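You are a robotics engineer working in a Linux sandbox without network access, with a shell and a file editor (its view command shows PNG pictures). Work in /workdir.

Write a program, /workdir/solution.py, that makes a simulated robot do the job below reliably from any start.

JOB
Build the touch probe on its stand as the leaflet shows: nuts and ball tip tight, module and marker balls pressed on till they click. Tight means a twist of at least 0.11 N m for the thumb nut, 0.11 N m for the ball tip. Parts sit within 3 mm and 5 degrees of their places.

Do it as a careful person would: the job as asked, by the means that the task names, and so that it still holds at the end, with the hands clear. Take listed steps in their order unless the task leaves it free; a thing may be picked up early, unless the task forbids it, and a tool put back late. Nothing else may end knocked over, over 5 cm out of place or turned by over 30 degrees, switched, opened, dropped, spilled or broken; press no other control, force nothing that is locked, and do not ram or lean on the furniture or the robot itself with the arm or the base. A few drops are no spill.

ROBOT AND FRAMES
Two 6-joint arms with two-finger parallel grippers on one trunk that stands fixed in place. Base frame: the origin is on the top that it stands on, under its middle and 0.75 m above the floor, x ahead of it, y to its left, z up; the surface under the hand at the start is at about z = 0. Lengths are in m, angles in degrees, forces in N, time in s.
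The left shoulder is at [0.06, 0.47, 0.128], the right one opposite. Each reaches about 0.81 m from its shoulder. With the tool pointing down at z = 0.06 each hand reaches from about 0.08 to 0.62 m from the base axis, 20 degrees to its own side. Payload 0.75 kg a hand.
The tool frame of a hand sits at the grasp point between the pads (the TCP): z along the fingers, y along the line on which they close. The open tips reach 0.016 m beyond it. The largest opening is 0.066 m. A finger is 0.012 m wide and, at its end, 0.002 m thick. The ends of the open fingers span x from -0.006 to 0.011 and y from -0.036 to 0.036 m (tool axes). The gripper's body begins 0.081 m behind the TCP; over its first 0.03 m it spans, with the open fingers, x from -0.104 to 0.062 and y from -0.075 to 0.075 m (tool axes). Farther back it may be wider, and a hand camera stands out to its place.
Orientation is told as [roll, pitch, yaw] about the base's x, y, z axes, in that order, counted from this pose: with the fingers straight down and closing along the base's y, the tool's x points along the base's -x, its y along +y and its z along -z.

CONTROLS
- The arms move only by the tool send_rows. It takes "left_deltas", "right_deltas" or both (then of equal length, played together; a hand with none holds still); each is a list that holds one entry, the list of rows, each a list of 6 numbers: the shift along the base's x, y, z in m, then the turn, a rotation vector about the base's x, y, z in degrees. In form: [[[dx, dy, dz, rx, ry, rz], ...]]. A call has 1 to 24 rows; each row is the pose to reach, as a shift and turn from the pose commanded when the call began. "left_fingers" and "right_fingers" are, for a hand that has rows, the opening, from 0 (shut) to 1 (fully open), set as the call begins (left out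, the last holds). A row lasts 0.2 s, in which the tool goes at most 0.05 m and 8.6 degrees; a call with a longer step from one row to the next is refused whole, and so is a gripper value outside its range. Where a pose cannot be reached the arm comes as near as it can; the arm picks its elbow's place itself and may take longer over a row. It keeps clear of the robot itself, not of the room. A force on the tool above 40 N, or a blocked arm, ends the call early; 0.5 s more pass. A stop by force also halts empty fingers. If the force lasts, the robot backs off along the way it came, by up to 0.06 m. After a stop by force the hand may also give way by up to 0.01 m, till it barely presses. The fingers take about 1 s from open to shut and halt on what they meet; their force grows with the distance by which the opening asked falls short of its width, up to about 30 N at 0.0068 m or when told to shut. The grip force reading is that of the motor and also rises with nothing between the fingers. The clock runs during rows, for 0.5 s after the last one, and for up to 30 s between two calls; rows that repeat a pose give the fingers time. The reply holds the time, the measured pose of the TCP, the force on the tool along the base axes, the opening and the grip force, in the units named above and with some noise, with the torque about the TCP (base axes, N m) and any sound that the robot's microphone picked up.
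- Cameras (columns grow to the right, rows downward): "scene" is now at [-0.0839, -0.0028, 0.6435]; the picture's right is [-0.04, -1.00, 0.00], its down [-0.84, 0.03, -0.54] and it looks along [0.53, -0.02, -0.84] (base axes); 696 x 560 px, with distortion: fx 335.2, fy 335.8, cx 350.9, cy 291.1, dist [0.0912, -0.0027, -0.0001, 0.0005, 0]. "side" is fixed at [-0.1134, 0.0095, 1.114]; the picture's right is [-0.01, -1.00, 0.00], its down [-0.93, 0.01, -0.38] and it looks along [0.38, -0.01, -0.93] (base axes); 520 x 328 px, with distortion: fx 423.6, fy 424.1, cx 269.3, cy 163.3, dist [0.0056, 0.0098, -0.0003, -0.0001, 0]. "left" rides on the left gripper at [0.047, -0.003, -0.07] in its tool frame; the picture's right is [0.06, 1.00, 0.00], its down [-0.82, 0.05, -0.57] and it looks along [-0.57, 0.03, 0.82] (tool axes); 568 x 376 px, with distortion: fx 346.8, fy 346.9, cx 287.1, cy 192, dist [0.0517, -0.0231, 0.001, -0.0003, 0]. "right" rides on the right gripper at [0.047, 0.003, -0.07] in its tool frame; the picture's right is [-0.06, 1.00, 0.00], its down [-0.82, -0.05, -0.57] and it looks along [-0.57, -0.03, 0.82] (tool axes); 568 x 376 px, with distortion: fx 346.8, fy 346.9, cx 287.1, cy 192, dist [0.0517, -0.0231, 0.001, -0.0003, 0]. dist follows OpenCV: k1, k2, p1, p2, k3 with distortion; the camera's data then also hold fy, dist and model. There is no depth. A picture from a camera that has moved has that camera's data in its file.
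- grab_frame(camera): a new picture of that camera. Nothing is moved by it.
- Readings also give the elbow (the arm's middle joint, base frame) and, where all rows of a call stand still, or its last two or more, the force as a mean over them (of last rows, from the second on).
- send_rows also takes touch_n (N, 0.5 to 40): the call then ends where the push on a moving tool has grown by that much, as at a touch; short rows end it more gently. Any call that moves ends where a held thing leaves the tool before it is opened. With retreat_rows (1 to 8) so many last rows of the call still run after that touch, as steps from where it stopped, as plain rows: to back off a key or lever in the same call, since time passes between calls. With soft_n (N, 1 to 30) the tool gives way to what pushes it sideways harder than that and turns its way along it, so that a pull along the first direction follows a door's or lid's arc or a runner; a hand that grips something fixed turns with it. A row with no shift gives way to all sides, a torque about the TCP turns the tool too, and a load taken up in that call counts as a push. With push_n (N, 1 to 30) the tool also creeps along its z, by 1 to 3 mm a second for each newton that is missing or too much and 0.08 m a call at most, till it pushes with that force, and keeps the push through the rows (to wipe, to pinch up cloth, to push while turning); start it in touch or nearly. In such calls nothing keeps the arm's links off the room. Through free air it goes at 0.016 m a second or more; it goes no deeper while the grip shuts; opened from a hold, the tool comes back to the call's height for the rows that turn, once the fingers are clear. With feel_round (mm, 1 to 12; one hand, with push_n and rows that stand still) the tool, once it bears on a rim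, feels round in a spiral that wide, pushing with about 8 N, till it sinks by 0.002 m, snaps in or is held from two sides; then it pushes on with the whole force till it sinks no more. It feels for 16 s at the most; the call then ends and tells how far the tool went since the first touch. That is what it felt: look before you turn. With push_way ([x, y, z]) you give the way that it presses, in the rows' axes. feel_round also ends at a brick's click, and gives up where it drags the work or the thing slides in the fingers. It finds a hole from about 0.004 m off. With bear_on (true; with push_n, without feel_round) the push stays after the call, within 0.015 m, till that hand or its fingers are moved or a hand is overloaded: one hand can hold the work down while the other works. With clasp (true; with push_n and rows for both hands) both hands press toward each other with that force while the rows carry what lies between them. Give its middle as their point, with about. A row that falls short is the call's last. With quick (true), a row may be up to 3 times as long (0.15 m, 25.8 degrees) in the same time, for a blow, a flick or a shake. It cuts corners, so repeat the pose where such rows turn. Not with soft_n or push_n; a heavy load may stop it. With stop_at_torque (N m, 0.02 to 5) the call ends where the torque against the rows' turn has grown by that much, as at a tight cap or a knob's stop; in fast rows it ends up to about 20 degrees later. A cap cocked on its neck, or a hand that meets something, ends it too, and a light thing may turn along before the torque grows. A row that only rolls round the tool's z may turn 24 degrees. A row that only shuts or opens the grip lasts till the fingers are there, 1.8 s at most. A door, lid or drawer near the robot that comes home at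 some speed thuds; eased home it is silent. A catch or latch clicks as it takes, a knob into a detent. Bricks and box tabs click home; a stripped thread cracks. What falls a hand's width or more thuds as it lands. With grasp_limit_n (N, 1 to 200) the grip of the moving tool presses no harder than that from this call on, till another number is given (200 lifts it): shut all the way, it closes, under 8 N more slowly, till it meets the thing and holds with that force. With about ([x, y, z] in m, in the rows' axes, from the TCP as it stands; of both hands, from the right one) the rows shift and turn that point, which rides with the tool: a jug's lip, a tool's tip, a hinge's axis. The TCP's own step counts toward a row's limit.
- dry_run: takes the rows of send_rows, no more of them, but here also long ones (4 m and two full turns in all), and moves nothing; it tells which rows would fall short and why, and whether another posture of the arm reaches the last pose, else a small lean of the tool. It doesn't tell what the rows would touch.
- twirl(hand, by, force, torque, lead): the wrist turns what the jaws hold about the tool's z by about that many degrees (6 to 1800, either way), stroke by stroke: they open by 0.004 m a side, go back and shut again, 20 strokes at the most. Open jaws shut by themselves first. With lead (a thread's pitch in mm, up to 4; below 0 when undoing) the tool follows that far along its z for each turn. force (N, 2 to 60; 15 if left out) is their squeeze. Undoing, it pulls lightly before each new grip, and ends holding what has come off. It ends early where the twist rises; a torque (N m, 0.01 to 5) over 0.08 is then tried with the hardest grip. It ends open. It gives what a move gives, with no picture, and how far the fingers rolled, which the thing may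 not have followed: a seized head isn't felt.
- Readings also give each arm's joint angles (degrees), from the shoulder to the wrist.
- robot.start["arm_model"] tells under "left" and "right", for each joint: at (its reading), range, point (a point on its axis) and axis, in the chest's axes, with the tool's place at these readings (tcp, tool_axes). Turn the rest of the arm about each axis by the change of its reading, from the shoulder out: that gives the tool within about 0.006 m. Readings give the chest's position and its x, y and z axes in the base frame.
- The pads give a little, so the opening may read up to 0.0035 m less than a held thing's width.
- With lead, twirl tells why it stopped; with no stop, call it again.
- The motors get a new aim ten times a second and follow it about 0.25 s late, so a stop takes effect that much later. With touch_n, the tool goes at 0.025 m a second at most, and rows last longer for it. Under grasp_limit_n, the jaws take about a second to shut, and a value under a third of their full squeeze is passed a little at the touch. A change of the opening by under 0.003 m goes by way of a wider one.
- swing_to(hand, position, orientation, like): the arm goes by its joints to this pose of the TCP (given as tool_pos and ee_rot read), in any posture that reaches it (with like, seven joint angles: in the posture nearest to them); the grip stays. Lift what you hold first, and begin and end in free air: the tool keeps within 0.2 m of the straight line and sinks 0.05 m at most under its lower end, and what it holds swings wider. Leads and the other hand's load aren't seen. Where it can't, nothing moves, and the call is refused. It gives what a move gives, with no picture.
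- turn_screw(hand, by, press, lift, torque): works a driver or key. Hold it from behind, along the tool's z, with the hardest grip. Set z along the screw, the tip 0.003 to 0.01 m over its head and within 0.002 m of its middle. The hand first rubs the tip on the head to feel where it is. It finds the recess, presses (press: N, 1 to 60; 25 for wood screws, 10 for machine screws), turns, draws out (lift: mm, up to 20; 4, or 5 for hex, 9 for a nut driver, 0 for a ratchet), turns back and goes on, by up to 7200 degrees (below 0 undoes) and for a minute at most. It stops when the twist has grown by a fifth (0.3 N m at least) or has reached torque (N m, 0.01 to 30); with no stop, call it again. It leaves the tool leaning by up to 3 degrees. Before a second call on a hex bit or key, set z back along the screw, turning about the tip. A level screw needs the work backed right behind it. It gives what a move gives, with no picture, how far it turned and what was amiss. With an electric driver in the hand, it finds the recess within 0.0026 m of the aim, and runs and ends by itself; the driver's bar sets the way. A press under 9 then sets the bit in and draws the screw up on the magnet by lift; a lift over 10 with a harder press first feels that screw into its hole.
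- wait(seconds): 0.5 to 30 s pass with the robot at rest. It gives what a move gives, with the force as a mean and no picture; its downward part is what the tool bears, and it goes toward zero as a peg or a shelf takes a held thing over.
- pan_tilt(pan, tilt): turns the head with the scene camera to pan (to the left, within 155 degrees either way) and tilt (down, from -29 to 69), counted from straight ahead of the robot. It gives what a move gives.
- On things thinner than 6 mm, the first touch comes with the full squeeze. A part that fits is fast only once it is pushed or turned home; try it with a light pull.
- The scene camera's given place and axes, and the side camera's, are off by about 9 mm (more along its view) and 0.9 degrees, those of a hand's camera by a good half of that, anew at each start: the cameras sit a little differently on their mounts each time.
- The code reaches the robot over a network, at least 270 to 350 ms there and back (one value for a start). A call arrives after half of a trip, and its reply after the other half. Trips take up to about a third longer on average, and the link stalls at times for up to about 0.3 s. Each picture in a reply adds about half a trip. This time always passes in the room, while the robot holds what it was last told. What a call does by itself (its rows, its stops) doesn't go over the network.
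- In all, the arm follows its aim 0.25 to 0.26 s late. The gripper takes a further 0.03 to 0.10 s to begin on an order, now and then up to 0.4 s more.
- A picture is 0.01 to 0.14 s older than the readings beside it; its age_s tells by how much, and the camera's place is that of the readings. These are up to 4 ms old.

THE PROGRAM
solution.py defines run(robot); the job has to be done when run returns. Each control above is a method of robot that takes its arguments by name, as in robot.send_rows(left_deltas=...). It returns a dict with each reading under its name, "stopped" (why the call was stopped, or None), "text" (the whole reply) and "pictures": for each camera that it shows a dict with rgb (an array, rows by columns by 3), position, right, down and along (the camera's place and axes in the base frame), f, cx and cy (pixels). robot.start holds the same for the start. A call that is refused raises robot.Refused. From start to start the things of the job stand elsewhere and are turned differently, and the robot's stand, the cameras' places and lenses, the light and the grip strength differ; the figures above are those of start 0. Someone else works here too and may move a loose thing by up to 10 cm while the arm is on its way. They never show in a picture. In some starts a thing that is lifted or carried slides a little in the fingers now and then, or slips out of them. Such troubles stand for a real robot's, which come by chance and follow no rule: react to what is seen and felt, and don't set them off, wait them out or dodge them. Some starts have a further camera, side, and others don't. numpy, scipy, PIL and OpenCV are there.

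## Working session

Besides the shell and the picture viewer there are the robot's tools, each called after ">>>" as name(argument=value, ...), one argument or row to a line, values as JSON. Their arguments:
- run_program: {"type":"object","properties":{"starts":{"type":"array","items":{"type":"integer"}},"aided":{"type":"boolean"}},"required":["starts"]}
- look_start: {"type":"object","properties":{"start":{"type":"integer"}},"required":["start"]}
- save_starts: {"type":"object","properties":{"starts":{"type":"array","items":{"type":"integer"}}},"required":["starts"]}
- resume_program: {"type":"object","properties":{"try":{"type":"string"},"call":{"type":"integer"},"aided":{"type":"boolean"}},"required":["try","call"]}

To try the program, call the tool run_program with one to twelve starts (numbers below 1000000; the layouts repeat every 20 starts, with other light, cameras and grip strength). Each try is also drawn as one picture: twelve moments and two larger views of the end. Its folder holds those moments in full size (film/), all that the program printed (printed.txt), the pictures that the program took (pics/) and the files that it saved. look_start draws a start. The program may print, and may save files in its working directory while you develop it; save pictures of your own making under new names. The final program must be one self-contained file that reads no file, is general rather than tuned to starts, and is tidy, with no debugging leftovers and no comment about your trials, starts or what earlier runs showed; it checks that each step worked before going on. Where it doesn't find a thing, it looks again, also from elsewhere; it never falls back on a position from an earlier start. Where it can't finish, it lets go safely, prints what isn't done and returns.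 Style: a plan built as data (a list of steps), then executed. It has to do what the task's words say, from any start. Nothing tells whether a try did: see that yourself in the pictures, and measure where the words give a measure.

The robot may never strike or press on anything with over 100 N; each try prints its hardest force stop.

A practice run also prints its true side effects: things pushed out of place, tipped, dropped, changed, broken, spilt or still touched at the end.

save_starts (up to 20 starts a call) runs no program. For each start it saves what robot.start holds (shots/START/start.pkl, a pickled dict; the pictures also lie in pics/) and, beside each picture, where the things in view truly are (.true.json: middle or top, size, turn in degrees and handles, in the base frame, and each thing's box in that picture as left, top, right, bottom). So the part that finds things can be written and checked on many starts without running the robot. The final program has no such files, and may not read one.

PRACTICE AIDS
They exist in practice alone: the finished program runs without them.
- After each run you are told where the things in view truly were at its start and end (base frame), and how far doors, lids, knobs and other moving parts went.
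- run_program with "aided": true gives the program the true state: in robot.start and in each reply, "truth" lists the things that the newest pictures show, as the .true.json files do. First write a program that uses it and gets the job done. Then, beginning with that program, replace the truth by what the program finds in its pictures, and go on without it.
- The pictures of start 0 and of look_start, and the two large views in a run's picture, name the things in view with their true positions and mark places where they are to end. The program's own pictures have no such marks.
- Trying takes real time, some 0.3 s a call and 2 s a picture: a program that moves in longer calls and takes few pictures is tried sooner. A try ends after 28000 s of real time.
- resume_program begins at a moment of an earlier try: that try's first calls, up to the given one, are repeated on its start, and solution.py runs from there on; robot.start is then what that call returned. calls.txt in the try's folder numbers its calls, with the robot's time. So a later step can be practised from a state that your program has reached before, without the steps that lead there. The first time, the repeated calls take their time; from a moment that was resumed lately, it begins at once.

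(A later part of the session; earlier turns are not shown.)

```bash
cd /workdir; ls; wc -l src/*.py dev/*.py; cat build.py
```

```text
build.py
dev
pics
runs
shots
solution.py
src
start0
tmp
  118 src/a_geom.py
  170 src/b_solids.py
   84 src/c_parts.py
  203 src/d_vision.py
  189 src/e_arm.py
  110 src/f_world.py
  102 src/g_calibrate.py
  154 src/h_survey.py
   79 src/i_inspect.py
   94 src/j_grasp.py
   76 src/k_place.py
   75 src/l_plan.py
   92 dev/calib.py
   12 dev/calls.py
    8 dev/ed.py
   39 dev/explore2.py
   37 dev/explore_lib.py
   83 dev/hooks.py
   30 dev/kin.py
   18 dev/lag.py
   19 dev/m_ident.py
    1 dev/m_none.py
    8 dev/m_survey.py
   18 dev/resume.py
   37 dev/show.py
   25 dev/t_detect.py
   23 dev/util.py
   14 dev/v_load.py
 1918 total
"""python build.py            -> final program
   python build.py dev/x.py   -> program with development hooks and the main() of that file"""
import sys,glob,re
files=sorted(glob.glob('/workdir/src/*.py'))
text=open(files[0]).read().rstrip()+'\n'
for f in files[1:]: text+='\n\n'+re.sub(r'^from [a-z]_\w+ import \*\n','',open(f).read(),flags=re.M).strip()+'\n'
if sys.argv[1:]:
    text=text.replace('def run(robot):','def main(robot):')+open('/workdir/dev/hooks.py').read()
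    for f in sys.argv[1:]: text+='\n'+open(f).read()
open('/workdir/solution.py','w').write(text); compile(text,'solution.py','exec'); print(len(text.split('\n')),'lines')
```

```bash
cd /workdir; cat src/a_geom.py src/b_solids.py src/c_parts.py
```

```text
"""Builds the touch probe on its stand, as the leaflet shows.

Lengths are in millimetres and angles in degrees; poses are 4 x 4 matrices.
"""
import itertools
from collections import namedtuple
from copy import copy
from dataclasses import dataclass
from functools import cached_property, lru_cache

import cv2
import numpy as np
from scipy.optimize import least_squares
from scipy.spatial.transform import Rotation

# ---------------------------------------------------------------- poses

X, Y, Z = np.eye(3)
RAD = np.pi / 180


def unit(v):
    return v / np.maximum(np.linalg.norm(v, axis=-1, keepdims=True), 1e-12)


def norm(v):
    return np.linalg.norm(v, axis=-1)


def wrap(angle, period=360.0):
    return (angle + period / 2) % period - period / 2


def shift(x=0.0, y=0.0, z=0.0):
    pose = np.eye(4)
    pose[:3, 3] = x, y, z
    return pose


def turn(rotvec):
    pose = np.eye(4)
    pose[:3, :3] = cv2.Rodrigues(np.asarray(rotvec, float) * RAD)[0]
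    return pose


def spun(axis, angle):
    """A turn about the x, y or z axis, given by its index."""
    pose, i, j = np.eye(4), (axis + 1) % 3, (axis + 2) % 3
    pose[i, i] = pose[j, j] = np.cos(angle * RAD)
    pose[j, i] = np.sin(angle * RAD)
    pose[i, j] = -pose[j, i]
    return pose


def nudge(step):
    """The pose of a shift followed by a rotation vector."""
    return shift(*step[:3]) @ turn(step[3:6])


def inv(pose):
    back = np.eye(4)
    back[:3, :3] = pose[:3, :3].T
    back[:3, 3] = -pose[:3, 3] @ pose[:3, :3]
    return back


def moved(pose, points):
    return np.asarray(points, float) @ pose[:3, :3].T + pose[:3, 3]


def rotvec(pose):
    return Rotation.from_matrix(pose[:3, :3]).as_rotvec(degrees=True)


def step_between(start, end):
    """Shift and rotation vector, in base axes, that lead from one pose to another."""
    return np.r_[end[:3, 3] - start[:3, 3], rotvec(end @ inv(start))]


def stepped(start, step):
    end = turn(step[3:]) @ start
    end[:3, 3] = start[:3, 3] + step[:3]
    return end


def about(point, step):
    """The motion, in base axes, that turns about a point and shifts it."""
    return shift(*point) @ nudge(step) @ shift(*-point)


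def frame(origin, z_axis, x_hint=X):
    """A pose with the given z axis, its x axis as near as can be to the hint."""
    z_axis = unit(np.asarray(z_axis, float))
    y_axis = np.cross(z_axis, x_hint)
    y_axis = unit(y_axis if np.linalg.norm(y_axis) > 1e-3 else np.cross(z_axis, np.roll(x_hint, 1)))
    pose = shift(*origin)
    pose[:3, :3] = np.c_[np.cross(y_axis, z_axis), y_axis, z_axis]
    return pose


def heading(angle):
    angle = np.asarray(angle, float) * RAD
    return np.stack([np.cos(angle), np.sin(angle), 0 * angle], -1)


def bearing(v):
    return np.arctan2(v[1], v[0]) / RAD


def angle_between(a, b):
    return np.arccos(np.clip(unit(a) @ unit(b), -1, 1)) / RAD


def tilt(pose):
    return angle_between(pose[:3, 2], Z)


DOWN = turn(180 * Y)
from a_geom import *

# ---------------------------------------------------------------- solids
# A solid is convex and of one colour. It has bounding planes, patches (points on its surface, with
# normals as long as the area they stand for), and it gives points and tangents on its edges.


def samples(length):
    """How many points stand for an edge of this length."""
    return int(min(max(round(2.2 * length ** 0.75), 2), 110))


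def line_points(start, end):
    count = samples(norm(end - start))
    share = (np.arange(count)[:, None] + 0.5) / count
    return np.hstack([start + share * (end - start), 0 * share + unit(end - start)])


def circle_points(centre, radius, axes=np.eye(3)):
    angles = np.linspace(0, 360, samples(6.3 * radius), endpoint=False)
    return np.hstack([centre + radius * heading(angles) @ axes.T, heading(angles + 90) @ axes.T])


def outside(across, along):
    """The distance from a solid, given the distances from its side and from its nearer end."""
    return np.hypot(np.maximum(across, 0), np.maximum(along, 0)) + np.minimum(np.maximum(across, along), 0)


class Cone:
    """An upright cylinder or truncated cone."""

    def __init__(self, colour, radius, low, high, top_radius=None, at=(0, 0), rims=(0, 1), bevel=0.25):
        self.colour, self.radii = colour, (radius, top_radius or radius)
        self.ends = np.array([[at[0], at[1], low], [at[0], at[1], high]], float)
        self.slope = (self.radii[0] - self.radii[1]) / (high - low)
        self.rims = [circle_points(self.ends[i] + (1 - 2 * i) * bevel * Z, self.radii[i] - bevel) for i in rims]
        around = heading(np.arange(0, 360, 10 if radius > 20 else 20))
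        self.corners = np.concatenate([end + r * around for end, r in zip(self.ends, self.radii)])
        normals = unit(around + self.slope * Z)
        offsets = -np.sum(normals * (self.ends[0] + np.cos(np.pi / len(around)) * radius * around), 1)
        self.planes = np.r_[np.c_[normals, offsets], [[0, 0, -1, low], [0, 0, 1, -high]]]
        share = np.pi / len(around)
        self.patches = np.concatenate(
            [np.c_[self.ends.mean(0) + np.mean(self.radii) * around, normals * 2 * share * radius * (high - low)]]
            + [np.c_[end + 0.75 * r * around, 0 * around + way * share * r * r]
               for end, r, way in zip(self.ends, self.radii, (-Z, Z))])

    def edges(self, eye):
        sight = eye - self.ends[0]
        graze = (self.radii[0] - self.slope * sight[2]) / max(np.hypot(*sight[:2]), 1e-6)
        if abs(graze) >= 1:
            return self.rims
        sides = heading(bearing(sight) + np.array([-1, 1]) * np.arccos(graze) / RAD)
        return self.rims + [line_points(*(self.ends + np.outer(self.radii, side))) for side in sides]

    def distance(self, points):
        low, high = self.ends[:, 2]
        radius = self.radii[0] - self.slope * (np.clip(points[..., 2], low, high) - low)
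        return outside(norm(points[..., :2] - self.ends[0, :2]) - radius,
                       np.maximum(low - points[..., 2], points[..., 2] - high))


class Ball:
    def __init__(self, colour, radius, height):
        self.colour, self.radius, self.centre = colour, radius, height * Z
        level = np.linspace(-1, 1, 90)[:, None]
        normals = heading(137.5 * np.arange(90)) * np.sqrt(1 - level ** 2) + level * Z
        self.corners = self.centre + radius * normals
        self.planes = np.c_[normals, -normals @ self.centre - 0.96 * radius]
        self.patches = np.c_[self.corners, normals * 4 * np.pi * radius ** 2 / 45][::2]

    def edges(self, eye):
        sight = eye - self.centre
        share = min(self.radius ** 2 / (sight @ sight), 0.9)
        return [circle_points(self.centre + share * sight, self.radius * np.sqrt(1 - share),
                              frame((0, 0, 0), sight)[:3, :3])]

    def distance(self, points):
        return norm(points - self.centre) - self.radius


class Prism:
    """An upright prism on a convex outline that runs anticlockwise."""

    def __init__(self, colour, outline, low, high, sides=None):
        self.colour, self.low, self.high = colour, low, high
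        foot, top = outline + low * Z, outline + high * Z
        self.corners = np.r_[foot, top]
        runs = np.roll(outline, -1, 0) - outline
        normals = unit(np.cross(runs, Z))
        self.planes = np.r_[np.c_[normals, -np.sum(normals * foot, 1)], [[0, 0, -1, low], [0, 0, 1, -high]]]
        lines = [(ring[i], ring[i] + runs[i]) for ring in (foot, top) for i in sides or range(len(ring))]
        self.lines = [np.concatenate([line_points(*ends) for ends in lines + ([] if sides else [*zip(foot, top)])])]
        middle = outline.mean(0)
        wedges = np.cross(outline - middle, runs) / 6
        self.patches = np.concatenate([
            np.r_[np.c_[spots + (low + high) / 2 * Z, np.cross(runs, Z) * (high - low) / 3],
                  np.c_[0.7 * spots + 0.3 * middle + high * Z, wedges],
                  np.c_[0.7 * spots + 0.3 * middle + low * Z, -wedges]]
            for spots in (outline + share * runs for share in (0.2, 0.5, 0.8))])

    def edges(self, eye):
        return self.lines

    def distance(self, points):
        return outside((points @ self.planes[:-2, :3].T + self.planes[:-2, 3]).max(-1),
                       np.maximum(self.low - points[..., 2], points[..., 2] - self.high))


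def oblong(length, width, at=(0, 0), angle=0):
    corners = np.array([[-1, -1, 0], [1, -1, 0], [1, 1, 0], [-1, 1, 0]]) * [length / 2, width / 2, 0]
    return moved(spun(2, angle), corners + [at[0], at[1], 0])


def hexagon(flats):
    return heading(np.arange(6) * 60) * flats / 3 ** 0.5


def rim(radius, height, at=(0, 0)):
    return circle_points(np.array([at[0], at[1], height], float), radius)


def border(outline, height):
    return np.concatenate([line_points(a + height * Z, b + height * Z)
                           for a, b in zip(outline, np.roll(outline, -1, 0))])


class Shape:
    """A rigid thing: solids, and marks on them such as the rims of holes."""

    def __init__(self, solids, marks=(), creases=0.35, faint=()):
        self.creases = creases  # the weight of an edge that isn't on its solid's outline
        self.faint = faint  # the indices of the solids that mirror their surroundings and hardly show
        self.solids, self.marks = list(solids), np.concatenate([np.zeros((0, 6)), *marks])
        self.corners = np.concatenate([solid.corners for solid in self.solids])
        self.patches = np.concatenate([solid.patches for solid in self.solids])
        self.colours = np.concatenate([[solid.colour] * len(solid.patches) for solid in self.solids])
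        self.height = self.corners[:, 2].max()
        self.radius = norm(self.corners[:, :2]).max()
        self.middle = Z * (self.height + self.corners[:, 2].min()) / 2
        self.size = norm(self.corners - self.middle).max()

    def entered(self, eye, points, margin=-0.35):
        """Where the rays from the eye through the points enter each solid, grown by the margin: 1 is at the point."""
        found = []
        for solid in self.solids:
            rate = solid.planes[:, :3] @ (points - eye).T + 1e-9
            cross = (margin - solid.planes[:, :3] @ eye - solid.planes[:, 3])[:, None] / rate
            enter = np.maximum(np.where(rate < 0, cross, 0).max(0), 0)
            found.append(np.where(enter < np.where(rate > 0, cross, np.inf).min(0), enter, np.inf))
        return np.array(found)

    def aspect(self, eye):
        """What an eye sees: edges with their weights, and patches with their areas and colours."""
        groups = [np.concatenate([np.zeros((0, 6)), *solid.edges(eye)]) for solid in self.solids]
        owners = np.repeat(np.arange(len(groups)), [len(group) for group in groups])
        edges = np.concatenate(groups + [self.marks])
        facing = np.sum(unit(eye - self.patches[:, :3]) * self.patches[:, 3:], 1)
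        front = np.flatnonzero(facing > 0.25 * norm(self.patches[:, 3:]))
        entered = self.entered(eye, np.r_[edges, self.patches[front]][:, :3])
        on_outline = np.isinf(entered[owners, np.arange(len(owners))])
        weights = np.where(on_outline, 1, self.creases) * np.where(np.isin(owners, self.faint), 0.3, 1)
        weights = np.r_[weights, np.ones(len(self.marks))]
        edge_seen, patch_seen = np.split(entered.min(0) > 1, [len(edges)])
        edge_seen, front = edge_seen & (weights > 0), front[patch_seen]
        return edges[edge_seen], weights[edge_seen], self.patches[front, :3], facing[front], self.colours[front]

    def distance(self, points):
        """Each point's distance from the shape; below zero inside it."""
        return np.min([solid.distance(points) for solid in self.solids], 0)
from b_solids import *

# ---------------------------------------------------------------- the parts of the probe
# Each part's frame lies at its foot, with z along its axis as it is built in.

DARK, METAL, WHITE, TEAL, GREEN, RED, BRASS, BLUE, WOOD = range(9)
THIRDS = (0, 120, 240)
STUDS = [36 * heading(angle) for angle in THIRDS]
POCKETS = [34 * heading(angle + 60) for angle in THIRDS]
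PINS = [50 * heading(angle) for angle in THIRDS]


@dataclass(eq=False)
class Kind:
    name: str
    shape: Shape
    period: int = 0  # the turn about its axis after which it looks the same; 0 if it is round
    width: float = 0  # between the fingers
    holds: tuple = ()  # places to grip it: x, y, z and the direction of the closing line
    rests: tuple = (0,)  # the tilts at which it can rest on a table
    reversible: bool = False


STAND = Kind("stand", Shape(
    [Prism(DARK, oblong(129.4, 129.4), 2.4, 13.4), Cone(METAL, 48.1, 25.8, 36.1)]
    + [Cone(METAL, 2.85, 36, 83, at=stud, rims=()) for stud in STUDS]
    + [Cone(METAL, 2.85, 83, 84.2, 1.9, at=stud, rims=(1,), bevel=0) for stud in STUDS],
    [border(oblong(9.2, 19.1), 36)], creases=0), 360)
MODULE = Kind("amplifier module", Shape(
    [Prism(GREEN, oblong(19.7, 25.7), 6.1, 22.9), Prism(DARK, oblong(7.8, 18), 0, 6.1)],
    [border(oblong(9.2, 9.8), 23)]), 180, 20, ((0, 0, 18.5, 0),), (0, 90, 180, 45))
RING = Kind("sensor ring", Shape(
    [Cone(DARK, 48, 0, 12)],
    [rim(20, 12)] + [rim(3.45, 12, stud) for stud in STUDS] + [rim(10.45, 12, pocket) for pocket in POCKETS]),
    120, 28, ((-34, 0, 8, 0),))
CELL = Kind("load cell", Shape(
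    [Cone(METAL, 10, 0, 6, rims=(0,)), Cone(BLUE, 10, 6, 10.3, rims=(0,), bevel=0),
     Cone(METAL, 10, 10.3, 11.7, rims=(1,)), Cone(METAL, 3.4, 11.7, 14, rims=(1,))], creases=1, faint=(0, 3)),
    0, 20, ((0, 0, 9.3, 0),), (0, 90, 180))
PLATE = Kind("tool plate", Shape(
    [Cone(METAL, 48, 0, 7), Cone(METAL, 13, 7, 18), Prism(METAL, hexagon(10), 18, 81),
     Cone(METAL, 3, 81, 93, rims=(1,))],
    [rim(3.5, 7, stud) for stud in STUDS]), 120, 10, ((0, 0, 66, 90),))
BUSH = Kind("spring bush", Shape([Cone(TEAL, 8, 0, 10)], [rim(3.4, 0), rim(3.4, 10)]),
            0, 16, ((0, 0, 7, 0),), (0, 90), reversible=True)
NUT = Kind("thumb nut", Shape([Cone(BRASS, 6.8, 0, 4, rims=(0,)), Cone(BRASS, 10, 4, 15)], [rim(3.5, 0), rim(3.5, 15)]),
           0, 20, ((0, 0, 10.5, 0),), (0, 90, 180))
STEM = Kind("probe stem", Shape([Cone(RED, 10, 0, 55)], [rim(6, 0), rim(6, 55)]),
            0, 20, ((0, 0, 40, 0),), (0, 90), reversible=True)
STAR = Kind("marker star", Shape(
    [Cone(METAL, 13.4, 0, 8, bevel=0)]
    + [Prism(METAL, oblong(47, 12, (35.5, 0), angle), 0, 8, sides=(0, 1, 2)) for angle in THIRDS]
    + [Cone(METAL, 2, 8, 14, at=pin, rims=(1,)) for pin in PINS],
    [border(hexagon(10.7), 8)]), 120, 12, ((28, 0, 5.5, 90),))
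TIP = Kind("ball tip", Shape(
    [Cone(METAL, 11, 0, 14), Cone(METAL, 10, 14, 18.7, 3.85, rims=()), Cone(METAL, 3.85, 18.7, 33, rims=()),
     Ball(METAL, 8, 39.2)], [rim(3.5, 0)], creases=0.8, faint=(2,)), 0, 22, ((0, 0, 9, 0),), (0, 95))
MARKER = Kind("marker ball", Shape([Cone(DARK, 6.1, 0, 9.5, rims=(0,)), Ball(WHITE, 8, 14.8)]),
              0, 16, ((0, 0, 14.3, 0),), (0, 83))
BOARD = Kind("board", Shape([Prism(WOOD, oblong(269.4, 269.4), 0, 8)], creases=0), 90)
PEGS = (Kind("pegs of kit A", Shape([Prism(DARK, oblong(25, 38, (-60, 70)), 8, 15),
                                     Cone(METAL, 4.5, 8, 18, at=(-60, -55))]), 360),
        Kind("pegs of kit B", Shape([Cone(METAL, 2.4, 8, 14, at=(x, y)) for x in (20, -35) for y in (100, 52.5, 5)]
                                    + [Cone(METAL, 5, 8, 20, at=(20, -85))]), 360))
KIT = {RING: 1, PLATE: 1, STAR: 1, MODULE: 1, STEM: 1, BUSH: 3, NUT: 3, TIP: 1, CELL: 3, MARKER: 3}


@dataclass(eq=False)
class Thing:
    kind: Kind
    pose: np.ndarray
    score: float = 1.0
    built_in: bool = False

    @property
    def middle(self):
        return moved(self.pose, self.kind.shape.middle)

    @property
    def bottom(self):
        return moved(self.pose, self.kind.shape.corners)[:, 2].min()

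    def distance(self, points):
        return self.kind.shape.distance(moved(inv(self.pose), points))
```

```bash
cd /workdir; cat src/d_vision.py src/e_arm.py
```

```text
from c_parts import *

# ---------------------------------------------------------------- pictures

FINGER_COVER = np.array([[8.1, 0, 16.3], [8.3, 1.7, 14.3], [17.6, 22.5, -32], [23.3, 20, -43.7],
                         [23.3, 60, -43.7], [-25, 90, -46], [-24, 6, -46], [-1.7, -0.2, 14.6]])
Trace = namedtuple("Trace", "points pixels normals weights patches areas colours")


def doubts(place, lean, spin=None):
    """The covariance of a pose in base axes, from its likely errors of place, lean and spin."""
    return np.diag(np.r_[np.ones(3) * place, lean, lean, lean if spin is None else spin] ** 2)


class Picture:
    """A camera's picture, with the means to match shapes against it."""

    def __init__(self, shot, pose=None):
        self.rgb = np.asarray(shot["rgb"], np.uint8)
        self.focal = np.array([shot["f"], shot.get("fy", shot["f"])])
        self.centre = np.array([shot["cx"], shot["cy"]])
        self.lens = np.array(shot.get("dist", np.zeros(5)), float)
        self.pose = frame(1000 * np.array(shot["position"]), shot["along"], shot["right"]) if pose is None else pose
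        self.clear = np.ones(self.rgb.shape[:2], np.uint8)

    @property
    def eye(self):
        return self.pose[:3, 3]

    def cover_fingers(self, tool, opening):
        for side in (-1, 1):
            outline = self.pixels(moved(tool, (FINGER_COVER + opening / 2 * Y) * [1, side, 1]))
            cv2.fillPoly(self.clear, [np.round(outline).astype(np.int32)], 0)
        self.clear = cv2.erode(self.clear, np.ones((5, 5), np.uint8))

    def pixels(self, points):
        local = (points - self.eye) @ self.pose[:3, :3]
        flat = local[..., :2] / np.maximum(local[..., 2:], 1)
        square = np.minimum(np.sum(flat ** 2, -1, keepdims=True), 2.5)
        return flat * (1 + square * (self.lens[0] + square * self.lens[1])) * self.focal + self.centre

    def ground(self, pixels, height):
        """Where the rays through the pixels reach a height."""
        matrix = np.array([[self.focal[0], 0, self.centre[0]], [0, self.focal[1], self.centre[1]], [0, 0, 1]])
        flat = cv2.undistortPoints(np.asarray(pixels, float).reshape(-1, 1, 2), matrix, self.lens)[:, 0]
        rays = np.c_[flat, np.ones(len(flat))] @ self.pose[:3, :3].T
        return self.eye + rays * (height - self.eye[2]) / np.minimum(rays[:, 2:], -0.01)

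    def scale(self, point):
        """Pixels to the millimetre at a point."""
        return self.focal[0] / max((point - self.eye) @ self.pose[:3, 2], 1)

    def shows(self, points, others=()):
        """Which of the points lie in the picture, hidden neither by the fingers nor by other things."""
        column, row = np.round(self.pixels(points)).astype(int).T
        shown = (column > 2) & (column < self.clear.shape[1] - 3) & (row > 2) & (row < self.clear.shape[0] - 3)
        shown[shown] = self.clear[row[shown], column[shown]] > 0
        for other in others:
            near = shown & (norm(np.cross(unit(points - self.eye), other.middle - self.eye)) < other.kind.shape.size)
            if near.any():
                back = inv(other.pose)
                entered = other.kind.shape.entered(moved(back, self.eye), moved(back, points[near]), 0.3)
                shown[near] = entered.min(0) > 0.99
        return shown

    @cached_property
    def cast(self):
        """The camera's colour cast, taken from the white table cloth."""
        colours = self.rgb[self.clear > 0][::7] + 1.0
        low, high = np.percentile(colours[:, 2], [75, 93])
        cloth = np.median(colours[(colours[:, 2] >= low) & (colours[:, 2] <= high)], 0)
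        return cloth / cloth.mean()

    @cached_property
    def smooth(self):
        """The picture, rid of some noise and scaled so that the table cloth is grey and about 200 bright."""
        image = cv2.GaussianBlur((self.rgb / self.cast).astype(np.float32), (0, 0), 0.6)
        return image * np.float32(200 / (np.percentile(image[self.clear > 0][::7].max(1), 85) + 1))

    def grain(self, blur):
        """The direction of the edges, as cosine and sine of twice its angle; zero where there are none."""
        blurred = cv2.GaussianBlur(self.smooth, (0, 0), blur)
        across, down = cv2.Sobel(blurred, -1, 1, 0) / 8, cv2.Sobel(blurred, -1, 0, 1) / 8
        a, b, c = (across ** 2).mean(2), (down ** 2).mean(2), (across * down).mean(2)
        return np.array([a - b, 2 * c]) / (a + b + (blurred.mean(2) + 30) / np.float32(18 * blur))

    @cached_property
    def layers(self):
        """The coarse grain, followed by how much each pixel looks like each colour."""
        layers = np.concatenate([self.grain(1.3), colour_layers(self.smooth / 200)])
        return (100 * layers * self.clear).astype(np.int8)

    def trace(self, thing, others=()):
        """The edges of a thing that should show (points, pixels, normals, weights), and its patches."""
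        edges, weights, patches, areas, colours = thing.kind.shape.aspect(moved(inv(thing.pose), self.eye))
        points, patches = moved(thing.pose, edges[:, :3]), moved(thing.pose, patches)
        edge_shown, patch_shown = np.split(
            self.shows(np.r_[points, patches], [other for other in others if other is not thing]), [len(points)])
        points, ahead = points[edge_shown], 0.1 * edges[edge_shown, 3:] @ thing.pose[:3, :3].T
        pixels = self.pixels(points)
        runs = self.pixels(points + ahead) - pixels
        foreshortened = np.minimum(norm(runs) / (0.08 * self.scale(thing.middle)), 1)
        return Trace(points, pixels, unit(runs)[:, ::-1] * [-1, 1], weights[edge_shown] * foreshortened,
                     self.pixels(patches[patch_shown]), areas[patch_shown], colours[patch_shown])

    def tally(self, layers, pixels, weights, reach):
        """The weighted sum of the layers' values at the pixels, for every shift within reach."""
        spots = np.round(pixels[:, ::-1]).astype(int)
        low, high, shape = spots.min(0) - reach, spots.max(0) + reach + 1, np.array(self.clear.shape)
        inside = tuple(slice(a, b) for a, b in zip(np.maximum(low, 0), high))
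        padding = np.maximum([-low, high - shape], 0).T.ravel()
        total = 0
        for layer in set(layers):
            kernel = np.zeros(high - low - 2 * reach, np.float32)
            np.add.at(kernel, tuple((spots[layers == layer] - low - reach).T), weights[layers == layer])
            window = cv2.copyMakeBorder(self.layers[layer][inside].astype(np.float32), *padding, cv2.BORDER_CONSTANT)
            total = total + cv2.matchTemplate(window, kernel, cv2.TM_CCORR) / 100
        return total

    def scores(self, thing, offsets, others=(), play=0.0):
        """How well a thing's edges and colours match at each of some offsets, give or take the play."""
        trace = self.trace(thing, others)
        if len(trace.pixels) < 12 or not len(trace.patches):
            return np.zeros(len(offsets))
        a, b = trace.normals.T
        share = trace.weights / (trace.weights.sum() + 6)
        totals = np.sqrt(np.bincount(trace.colours, trace.areas))
        shifts = np.round(self.pixels(thing.middle + offsets) - self.pixels(thing.middle)).astype(int).clip(-700, 700)
        reach = np.abs(shifts).max() + 2
        edges = self.tally(np.repeat([0, 1], len(share)), np.r_[trace.pixels, trace.pixels],
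                           np.r_[share * (a * a - b * b), share * 2 * a * b], reach)
        tint = self.tally(trace.colours + 2, trace.patches, trace.areas / totals[trace.colours] / totals.sum(), reach)
        scores = (0.1 + 0.9 * edges) * (0.6 + 0.4 * tint)
        scores = cv2.dilate(scores, np.ones((1 + 2 * round(play * self.scale(thing.middle)),) * 2, np.uint8))
        return scores[shifts[:, 1] + reach, shifts[:, 0] + reach]

    def edge_offsets(self, pixels, normals, reach):
        """How far along each normal the likeliest edge lies, and how clear it is."""
        steps = np.arange(-int(2 * reach) - 2, int(2 * reach) + 3) / 2
        profile = 0
        for aside in (-1.2, 0, 1.2):
            spots = (pixels + aside * normals[:, ::-1] * [-1, 1])[:, None] + normals[:, None] * steps[:, None]
            profile = profile + cv2.remap(self.smooth, spots.astype(np.float32), None, cv2.INTER_CUBIC,
                                          borderMode=cv2.BORDER_REPLICATE) / 3
        slope = norm(profile[:, 2:] - profile[:, :-2]) / np.sqrt((profile.mean((1, 2))[:, None] + 30) / 55)
        before, here, after, steps = slope[:, :-2], slope[:, 1:-1], slope[:, 2:], steps[2:-2]
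        merit = ((here >= before) & (here > after) & (here > 2)) * np.sqrt(here) * np.exp(-(steps / reach) ** 2)
        best = np.arange(len(pixels)), merit.argmax(1)
        between = (before - after)[best] / np.minimum((before - 2 * here + after)[best], -1e-6) / 4
        return steps[best[1]] + np.clip(between, -1, 1), (merit[best] > 0) * here[best] ** 2 / (here[best] ** 2 + 16)

    def fit(self, things, doubt, others=(), reach=4.0, pivot=None):
        """The motion that lays the things' edges on those of the picture, the doubt left, and the share that fits."""
        pivot = things[0].middle if pivot is None else pivot
        others = [other for other in others if other not in things]
        step, prior = np.zeros(6), np.linalg.inv(doubt)
        for span in np.geomspace(reach, 1.5, 7):
            shifted = [Thing(thing.kind, about(pivot, step) @ thing.pose) for thing in things]
            traces = [self.trace(thing, shifted + others) for thing in shifted]
            points, pixels, normals, weights = (np.concatenate([trace[i] for trace in traces]) for i in range(4))
            if len(points) < 12:
                return np.eye(4), doubt, 0.0
            offsets, clarity = self.edge_offsets(pixels, normals, span)
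            trust = weights * clarity / (1 + (3 * offsets / span) ** 2) ** 2 / (0.5 * span) ** 2
            rates = np.array([np.sum((self.pixels(moved(about(pivot + step[:3], way), points)) - pixels) * normals, 1)
                              for way in 0.01 * np.eye(6)]) / 0.01
            known = prior + (rates * trust) @ rates.T
            step = step + np.linalg.solve(known, rates @ (trust * offsets) - prior @ step)
        fitting = weights * np.sqrt(clarity) * np.exp(-(offsets / 1.1) ** 2)
        return about(pivot, step), np.linalg.inv(known), fitting.sum() / (weights.sum() + 3)


def colour_layers(image):
    """How much each pixel looks like each colour, from -1 to 1."""
    def rising(value, low, high):
        return np.clip(2 * (value - low) / (high - low) - 1, -1, 1)

    logs, bright = np.log(image + 0.08), image.max(2)
    red, blue = logs[..., 0] - logs[..., 1], logs[..., 2] - logs[..., 1]
    grey = rising(np.hypot(red, blue), 0.3, 0.12)
    tests = {DARK: [rising(bright, 0.65, 0.35), grey],
             METAL: [0.75 + 0.25 * rising(bright, 1.0, 0.65), rising(bright, 0.08, 0.25), np.maximum(grey, -0.5)],
             WHITE: [rising(bright, 0.4, 0.7), grey],
             TEAL: [rising(red, -0.05, -0.3), rising(blue, -0.25, -0.1), rising(blue, 0.3, 0.15)],
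             GREEN: [rising(red, -0.05, -0.25), rising(blue, -0.08, -0.25)],
             RED: [rising(red, 0.35, 0.65), rising(red + blue, 0.1, 0.4)],
             BRASS: [rising(blue, -0.35, -0.6), rising(red, -0.1, 0.05)],
             BLUE: [rising(blue, -0.05, 0.2), rising(blue + red, -0.25, -0.05)],
             WOOD: [rising(red - blue, 0.12, 0.3), rising(bright, 0.2, 0.5)]}
    return np.array([np.min(tests[colour], 0) for colour in sorted(tests)])


def matches(kind, poses, pictures, reach, heights=(0,), others=(), play=0.0):
    """Shifts a kind of thing from each pose to where the pictures match it best; the best comes first."""
    scale = max(picture.scale(poses[0][:3, 3]) for picture in pictures)
    across = np.linspace(-reach, reach, 2 * min(int(reach * scale) + 1, 70) + 1)
    offsets = np.stack(np.meshgrid(across, across, heights), -1).reshape(-1, 3)
    straying = 0.01 * (norm(offsets) / (reach + 1)) ** 2
    found = []
    for pose in poses:
        scores = np.mean([picture.scores(Thing(kind, pose), offsets, others, play) for picture in pictures], 0)
        found.append(Thing(kind, shift(*offsets[np.argmax(scores - straying)]) @ pose, scores.max()))
    return sorted(found, key=lambda thing: -thing.score)
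from d_vision import *

# ---------------------------------------------------------------- arms
# Joint angles are counted from the arm stretched level along the base's x axis: waist, shoulder,
# elbow, forearm roll, wrist pitch and wrist roll.

JOINT_LOW = np.array([-165, -175, 21, -165, 14, -165])
JOINT_HIGH = np.array([165, -12, 158, 165, 121, 165])
STICTION = np.array([0.09, 0.75, 0.2, 0.12, 0.1, 0.1])  # how far a moving joint trails its command
WIDEST = 66.0
FINGER_TIP = 15.5
TOUCH = 5.5  # the upward force, in newtons, that is more than the joints' friction
ROW_UNITS = np.array([0.001, 0.001, 0.001, 1, 1, 1])


class Linkage:
    """The kinematics of one arm."""

    def __init__(self, start, side):
        model = start["arm_model"][side]
        points = 1000 * (np.array(model["point"] + [model["tcp"]]) + start["chest position"])[[1, 3, 5, 7]]
        self.shoulder = points[0]
        self.upper, self.fore, self.hand = np.linalg.norm(np.diff(points, axis=0), axis=1)

    def frames(self, q):
        elbow = shift(*self.shoulder) @ spun(2, q[0]) @ spun(1, q[1]) @ shift(self.upper)
        wrist = elbow @ spun(1, q[2]) @ shift(self.fore)
        tool = wrist @ spun(0, q[3]) @ spun(1, q[4]) @ spun(0, q[5]) @ shift(self.hand) @ spun(1, 90)
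        return elbow, wrist, tool

    def tool(self, q):
        return self.frames(q)[2]

    def solve(self, pose):
        """The joint angles for a tool pose, with the elbow up; they may lie outside the joints' range."""
        reach = pose[:3, 3] - self.hand * pose[:3, 2] - self.shoulder
        bend = np.arccos(np.clip((reach @ reach - self.upper ** 2 - self.fore ** 2)
                                 / (2 * self.upper * self.fore), -1, 1))
        rise = (np.arctan2(reach[2], np.hypot(*reach[:2]))
                + np.arctan2(self.fore * np.sin(bend), self.upper + self.fore * np.cos(bend)))
        rest = spun(1, (rise - bend) / RAD) @ spun(2, -bearing(reach)) @ pose @ spun(1, -90)
        return np.array([bearing(reach) * RAD, -rise, bend, np.arctan2(rest[1, 0], -rest[2, 0]),
                         np.arccos(np.clip(rest[0, 0], -1, 1)), np.arctan2(rest[0, 1], rest[0, 2])]) / RAD


def spare_range(q):
    """How far the joint nearest to the end of its range is from it."""
    return np.minimum(q - JOINT_LOW, JOINT_HIGH - q).min()


@lru_cache(maxsize=None)
def hand_balls(opening):
    """Balls (centre and radius, in the tool's frame) that fill the hand."""
    finger = []
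    for depth, count in ((1.2, 4), (4, 4), (8, 4), (13, 4), (19, 3), (27, 3), (37, 3), (50, 3), (68, 2)):
        radius = 0.9 + 0.175 * min(depth, 58)
        for x in np.linspace(-1.5 - 0.365 * min(depth, 58) + radius, 8.4 + 0.22 * min(depth, 58) - radius, count):
            finger.append([x, opening / 2 + 0.1 * min(depth, 50) + radius, FINGER_TIP - depth, radius])
    rail = [[x, y, -97, 16] for x in (-7, 7) for y in range(-60, 61, 20)]
    cameras = [[49, 0, -74, 14], [35, 0, -92, 10], [-50, 0, -120, 20], [-84, -9, -114, 22], [-84, 9, -114, 22]]
    wrist = [[0, 0, z, 34] for z in (-130, -165, -200)]
    return np.r_[finger, np.array(finger) * [1, -1, 1, 1], rail, cameras, wrist]


class Arm:
    """One arm with its hand camera. Poses are true ones: the readings as corrected by calibration."""

    def __init__(self, robot, side):
        self.robot, self.side = robot, side
        self.linkage = Linkage(robot.start, side)
        self.read(robot.start)
        self.aim = self.q.copy()
        self.given_mount = inv(self.linkage.tool(self.q)) @ Picture(robot.start["pictures"][side]).pose
        self.set_errors(np.zeros(18))
        self.load, self.grip = None, None
        self.casts = []

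    def set_errors(self, errors):
        """Takes the errors of the joints' zeros, of the camera's mount and of the shoulder's place."""
        self.offsets = errors[:6]
        self.mount = self.given_mount @ nudge(errors[6:12])
        self.footing = about(self.linkage.shoulder, errors[12:])

    def tool(self, q):
        return self.footing @ self.linkage.tool(q + self.offsets)

    def solve(self, pose):
        return self.linkage.solve(inv(self.footing) @ pose) - self.offsets

    def nearest(self, pose):
        """Joint angles within their range that come near to a pose."""
        q = self.solve(pose)
        return np.clip(q + max(JOINT_LOW[2] - q[2], 0) * np.array([0, -0.5, 1, 0, -0.5, 0]), JOINT_LOW, JOINT_HIGH)

    @property
    def pose(self):
        return self.tool(self.q)

    def balls(self, q, opening):
        """Balls that fill the hand and the forearm at these joint angles."""
        elbow, wrist, tool = (self.footing @ link for link in self.linkage.frames(q + self.offsets))
        hand = hand_balls(round(opening))
        forearm = np.c_[np.linspace(elbow[:3, 3], wrist[:3, 3], 6)[2:-1], np.full(3, 38)]
        return np.r_[np.c_[moved(tool, hand[:, :3]), hand[:, 3]], forearm]

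    def read(self, reply):
        pose = shift(*(1000 * np.array(reply[self.side + "_tool_pos"])))
        pose[:3, :3] = Rotation.from_euler("xyz", reply[self.side + "_ee_rot"], degrees=True).as_matrix()
        self.q = self.linkage.solve(pose @ DOWN)
        self.opening = 1000 * reply[self.side + "_opening"]
        self.push = reply[self.side + "_ft_force"][2]
        self.reply = reply

    def send(self, aims, opening=None, **options):
        """Plays a list of commanded joint angles as rows; tells whether they all ran."""
        if opening is not None:
            options[self.side + "_fingers"] = float(np.clip(opening / WIDEST, 0, 1))
        for first in range(0, len(aims), 24):
            start, batch = self.linkage.tool(self.aim), aims[first:first + 24]
            rows = [(step_between(start, self.linkage.tool(aim)) * ROW_UNITS).tolist() for aim in batch]
            self.read(self.robot.send_rows(**{self.side + "_deltas": [rows]}, **options))
            self.aim = self.q.copy() if self.reply["stopped"] else batch[-1]
            if self.reply["stopped"]:
                return False
        return True

    def paced(self, way, pace):
        """Rows along a way through joint angles, with a gentle start and end."""
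        fine = np.concatenate([np.linspace(a, b, 12) for a, b in zip(way, way[1:])])
        poses = [self.linkage.tool(q) for q in fine]
        steps = np.array([step_between(a, b) for a, b in zip(poses, poses[1:])])
        length = np.r_[0, np.cumsum(np.maximum(norm(steps[:, :3]) / pace, norm(steps[:, 3:]) / 8) + 1e-9)]
        speeds = np.full(1, 0.25)
        while speeds.sum() < length[-1]:
            count = np.arange(len(speeds) + 1)
            speeds = np.minimum(np.minimum(0.4 * (count + 1), 0.3 * (count[::-1] + 0.7)), 1)
        marks = np.cumsum(speeds) * length[-1] / speeds.sum()
        return list(np.array([np.interp(marks, length, joint) for joint in fine.T]).T)

    def move(self, way, opening=None, pace=45.0, leading=True):
        """Goes by way of the given joint angles; the leading joints' commands allow for their friction."""
        before = self.q if len(way) == 1 else way[-2]
        change = way[-1] - before
        lead = np.where((np.abs(change) > 0.03) & leading, np.sign(change) * STICTION, self.aim - self.q)
        finished = self.send(self.paced([self.aim] + [q + lead for q in way], pace), opening)
        went = self.q - before
        self.aim = self.q + np.where(np.abs(went) > 0.25, np.sign(went) * STICTION,
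                                     np.clip(self.aim - self.q, -STICTION, STICTION))
        return finished

    def steer(self, pose, opening=None, pace=7.0, leading=STICTION < 0.15):
        """Goes a short way in a straight line."""
        step = step_between(self.pose, pose)
        shares = np.linspace(0, 1, 2 + int(norm(step[:3]) / 14))[1:]
        return self.move([self.nearest(stepped(self.pose, share * step)) for share in shares], opening, pace, leading)

    def back_off(self, offset, opening=None):
        """Goes up or back, against the way it came."""
        return self.steer(shift(*offset) @ self.pose, opening, 12, True)

    def close_in(self, pose, spot, way, short=0.0, within=1.2):
        """Advances in ever shorter steps till it is so far short of a pose, keeping a spot of the tool on its line.

        The joints stick when they reverse, so it never goes back. Tells whether it got there unhindered.
        """
        for _ in range(8):
            miss = moved(pose, spot) - moved(self.pose, spot)
            ahead, aside = miss @ way - short, norm(np.cross(miss, way))
            if ahead < 0.8 and aside < within:
                break
            stride = 0.62 * ahead + 0.7 if aside < within + ahead / 6 else 0.3 * ahead
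            if not self.steer(shift(*(-way * (short + ahead - np.clip(stride, 0, max(ahead, 0))))) @ pose):
                return False
            if self.push > TOUCH + 2:
                return False
        return True

    def set_fingers(self, opening, **options):
        self.send([self.aim] * 2, opening, **options)

    def look(self):
        picture = Picture(self.robot.grab_frame(camera=self.side)["pictures"][self.side])
        picture.arm, picture.q = self, self.linkage.solve(picture.pose @ inv(self.given_mount))
        self.q = picture.q
        picture.pose = self.pose @ self.mount
        picture.cover_fingers(self.pose, self.opening)
        self.casts = (self.casts + [picture.cast])[:15]
        picture.cast = np.median(self.casts, 0)
        return picture
```

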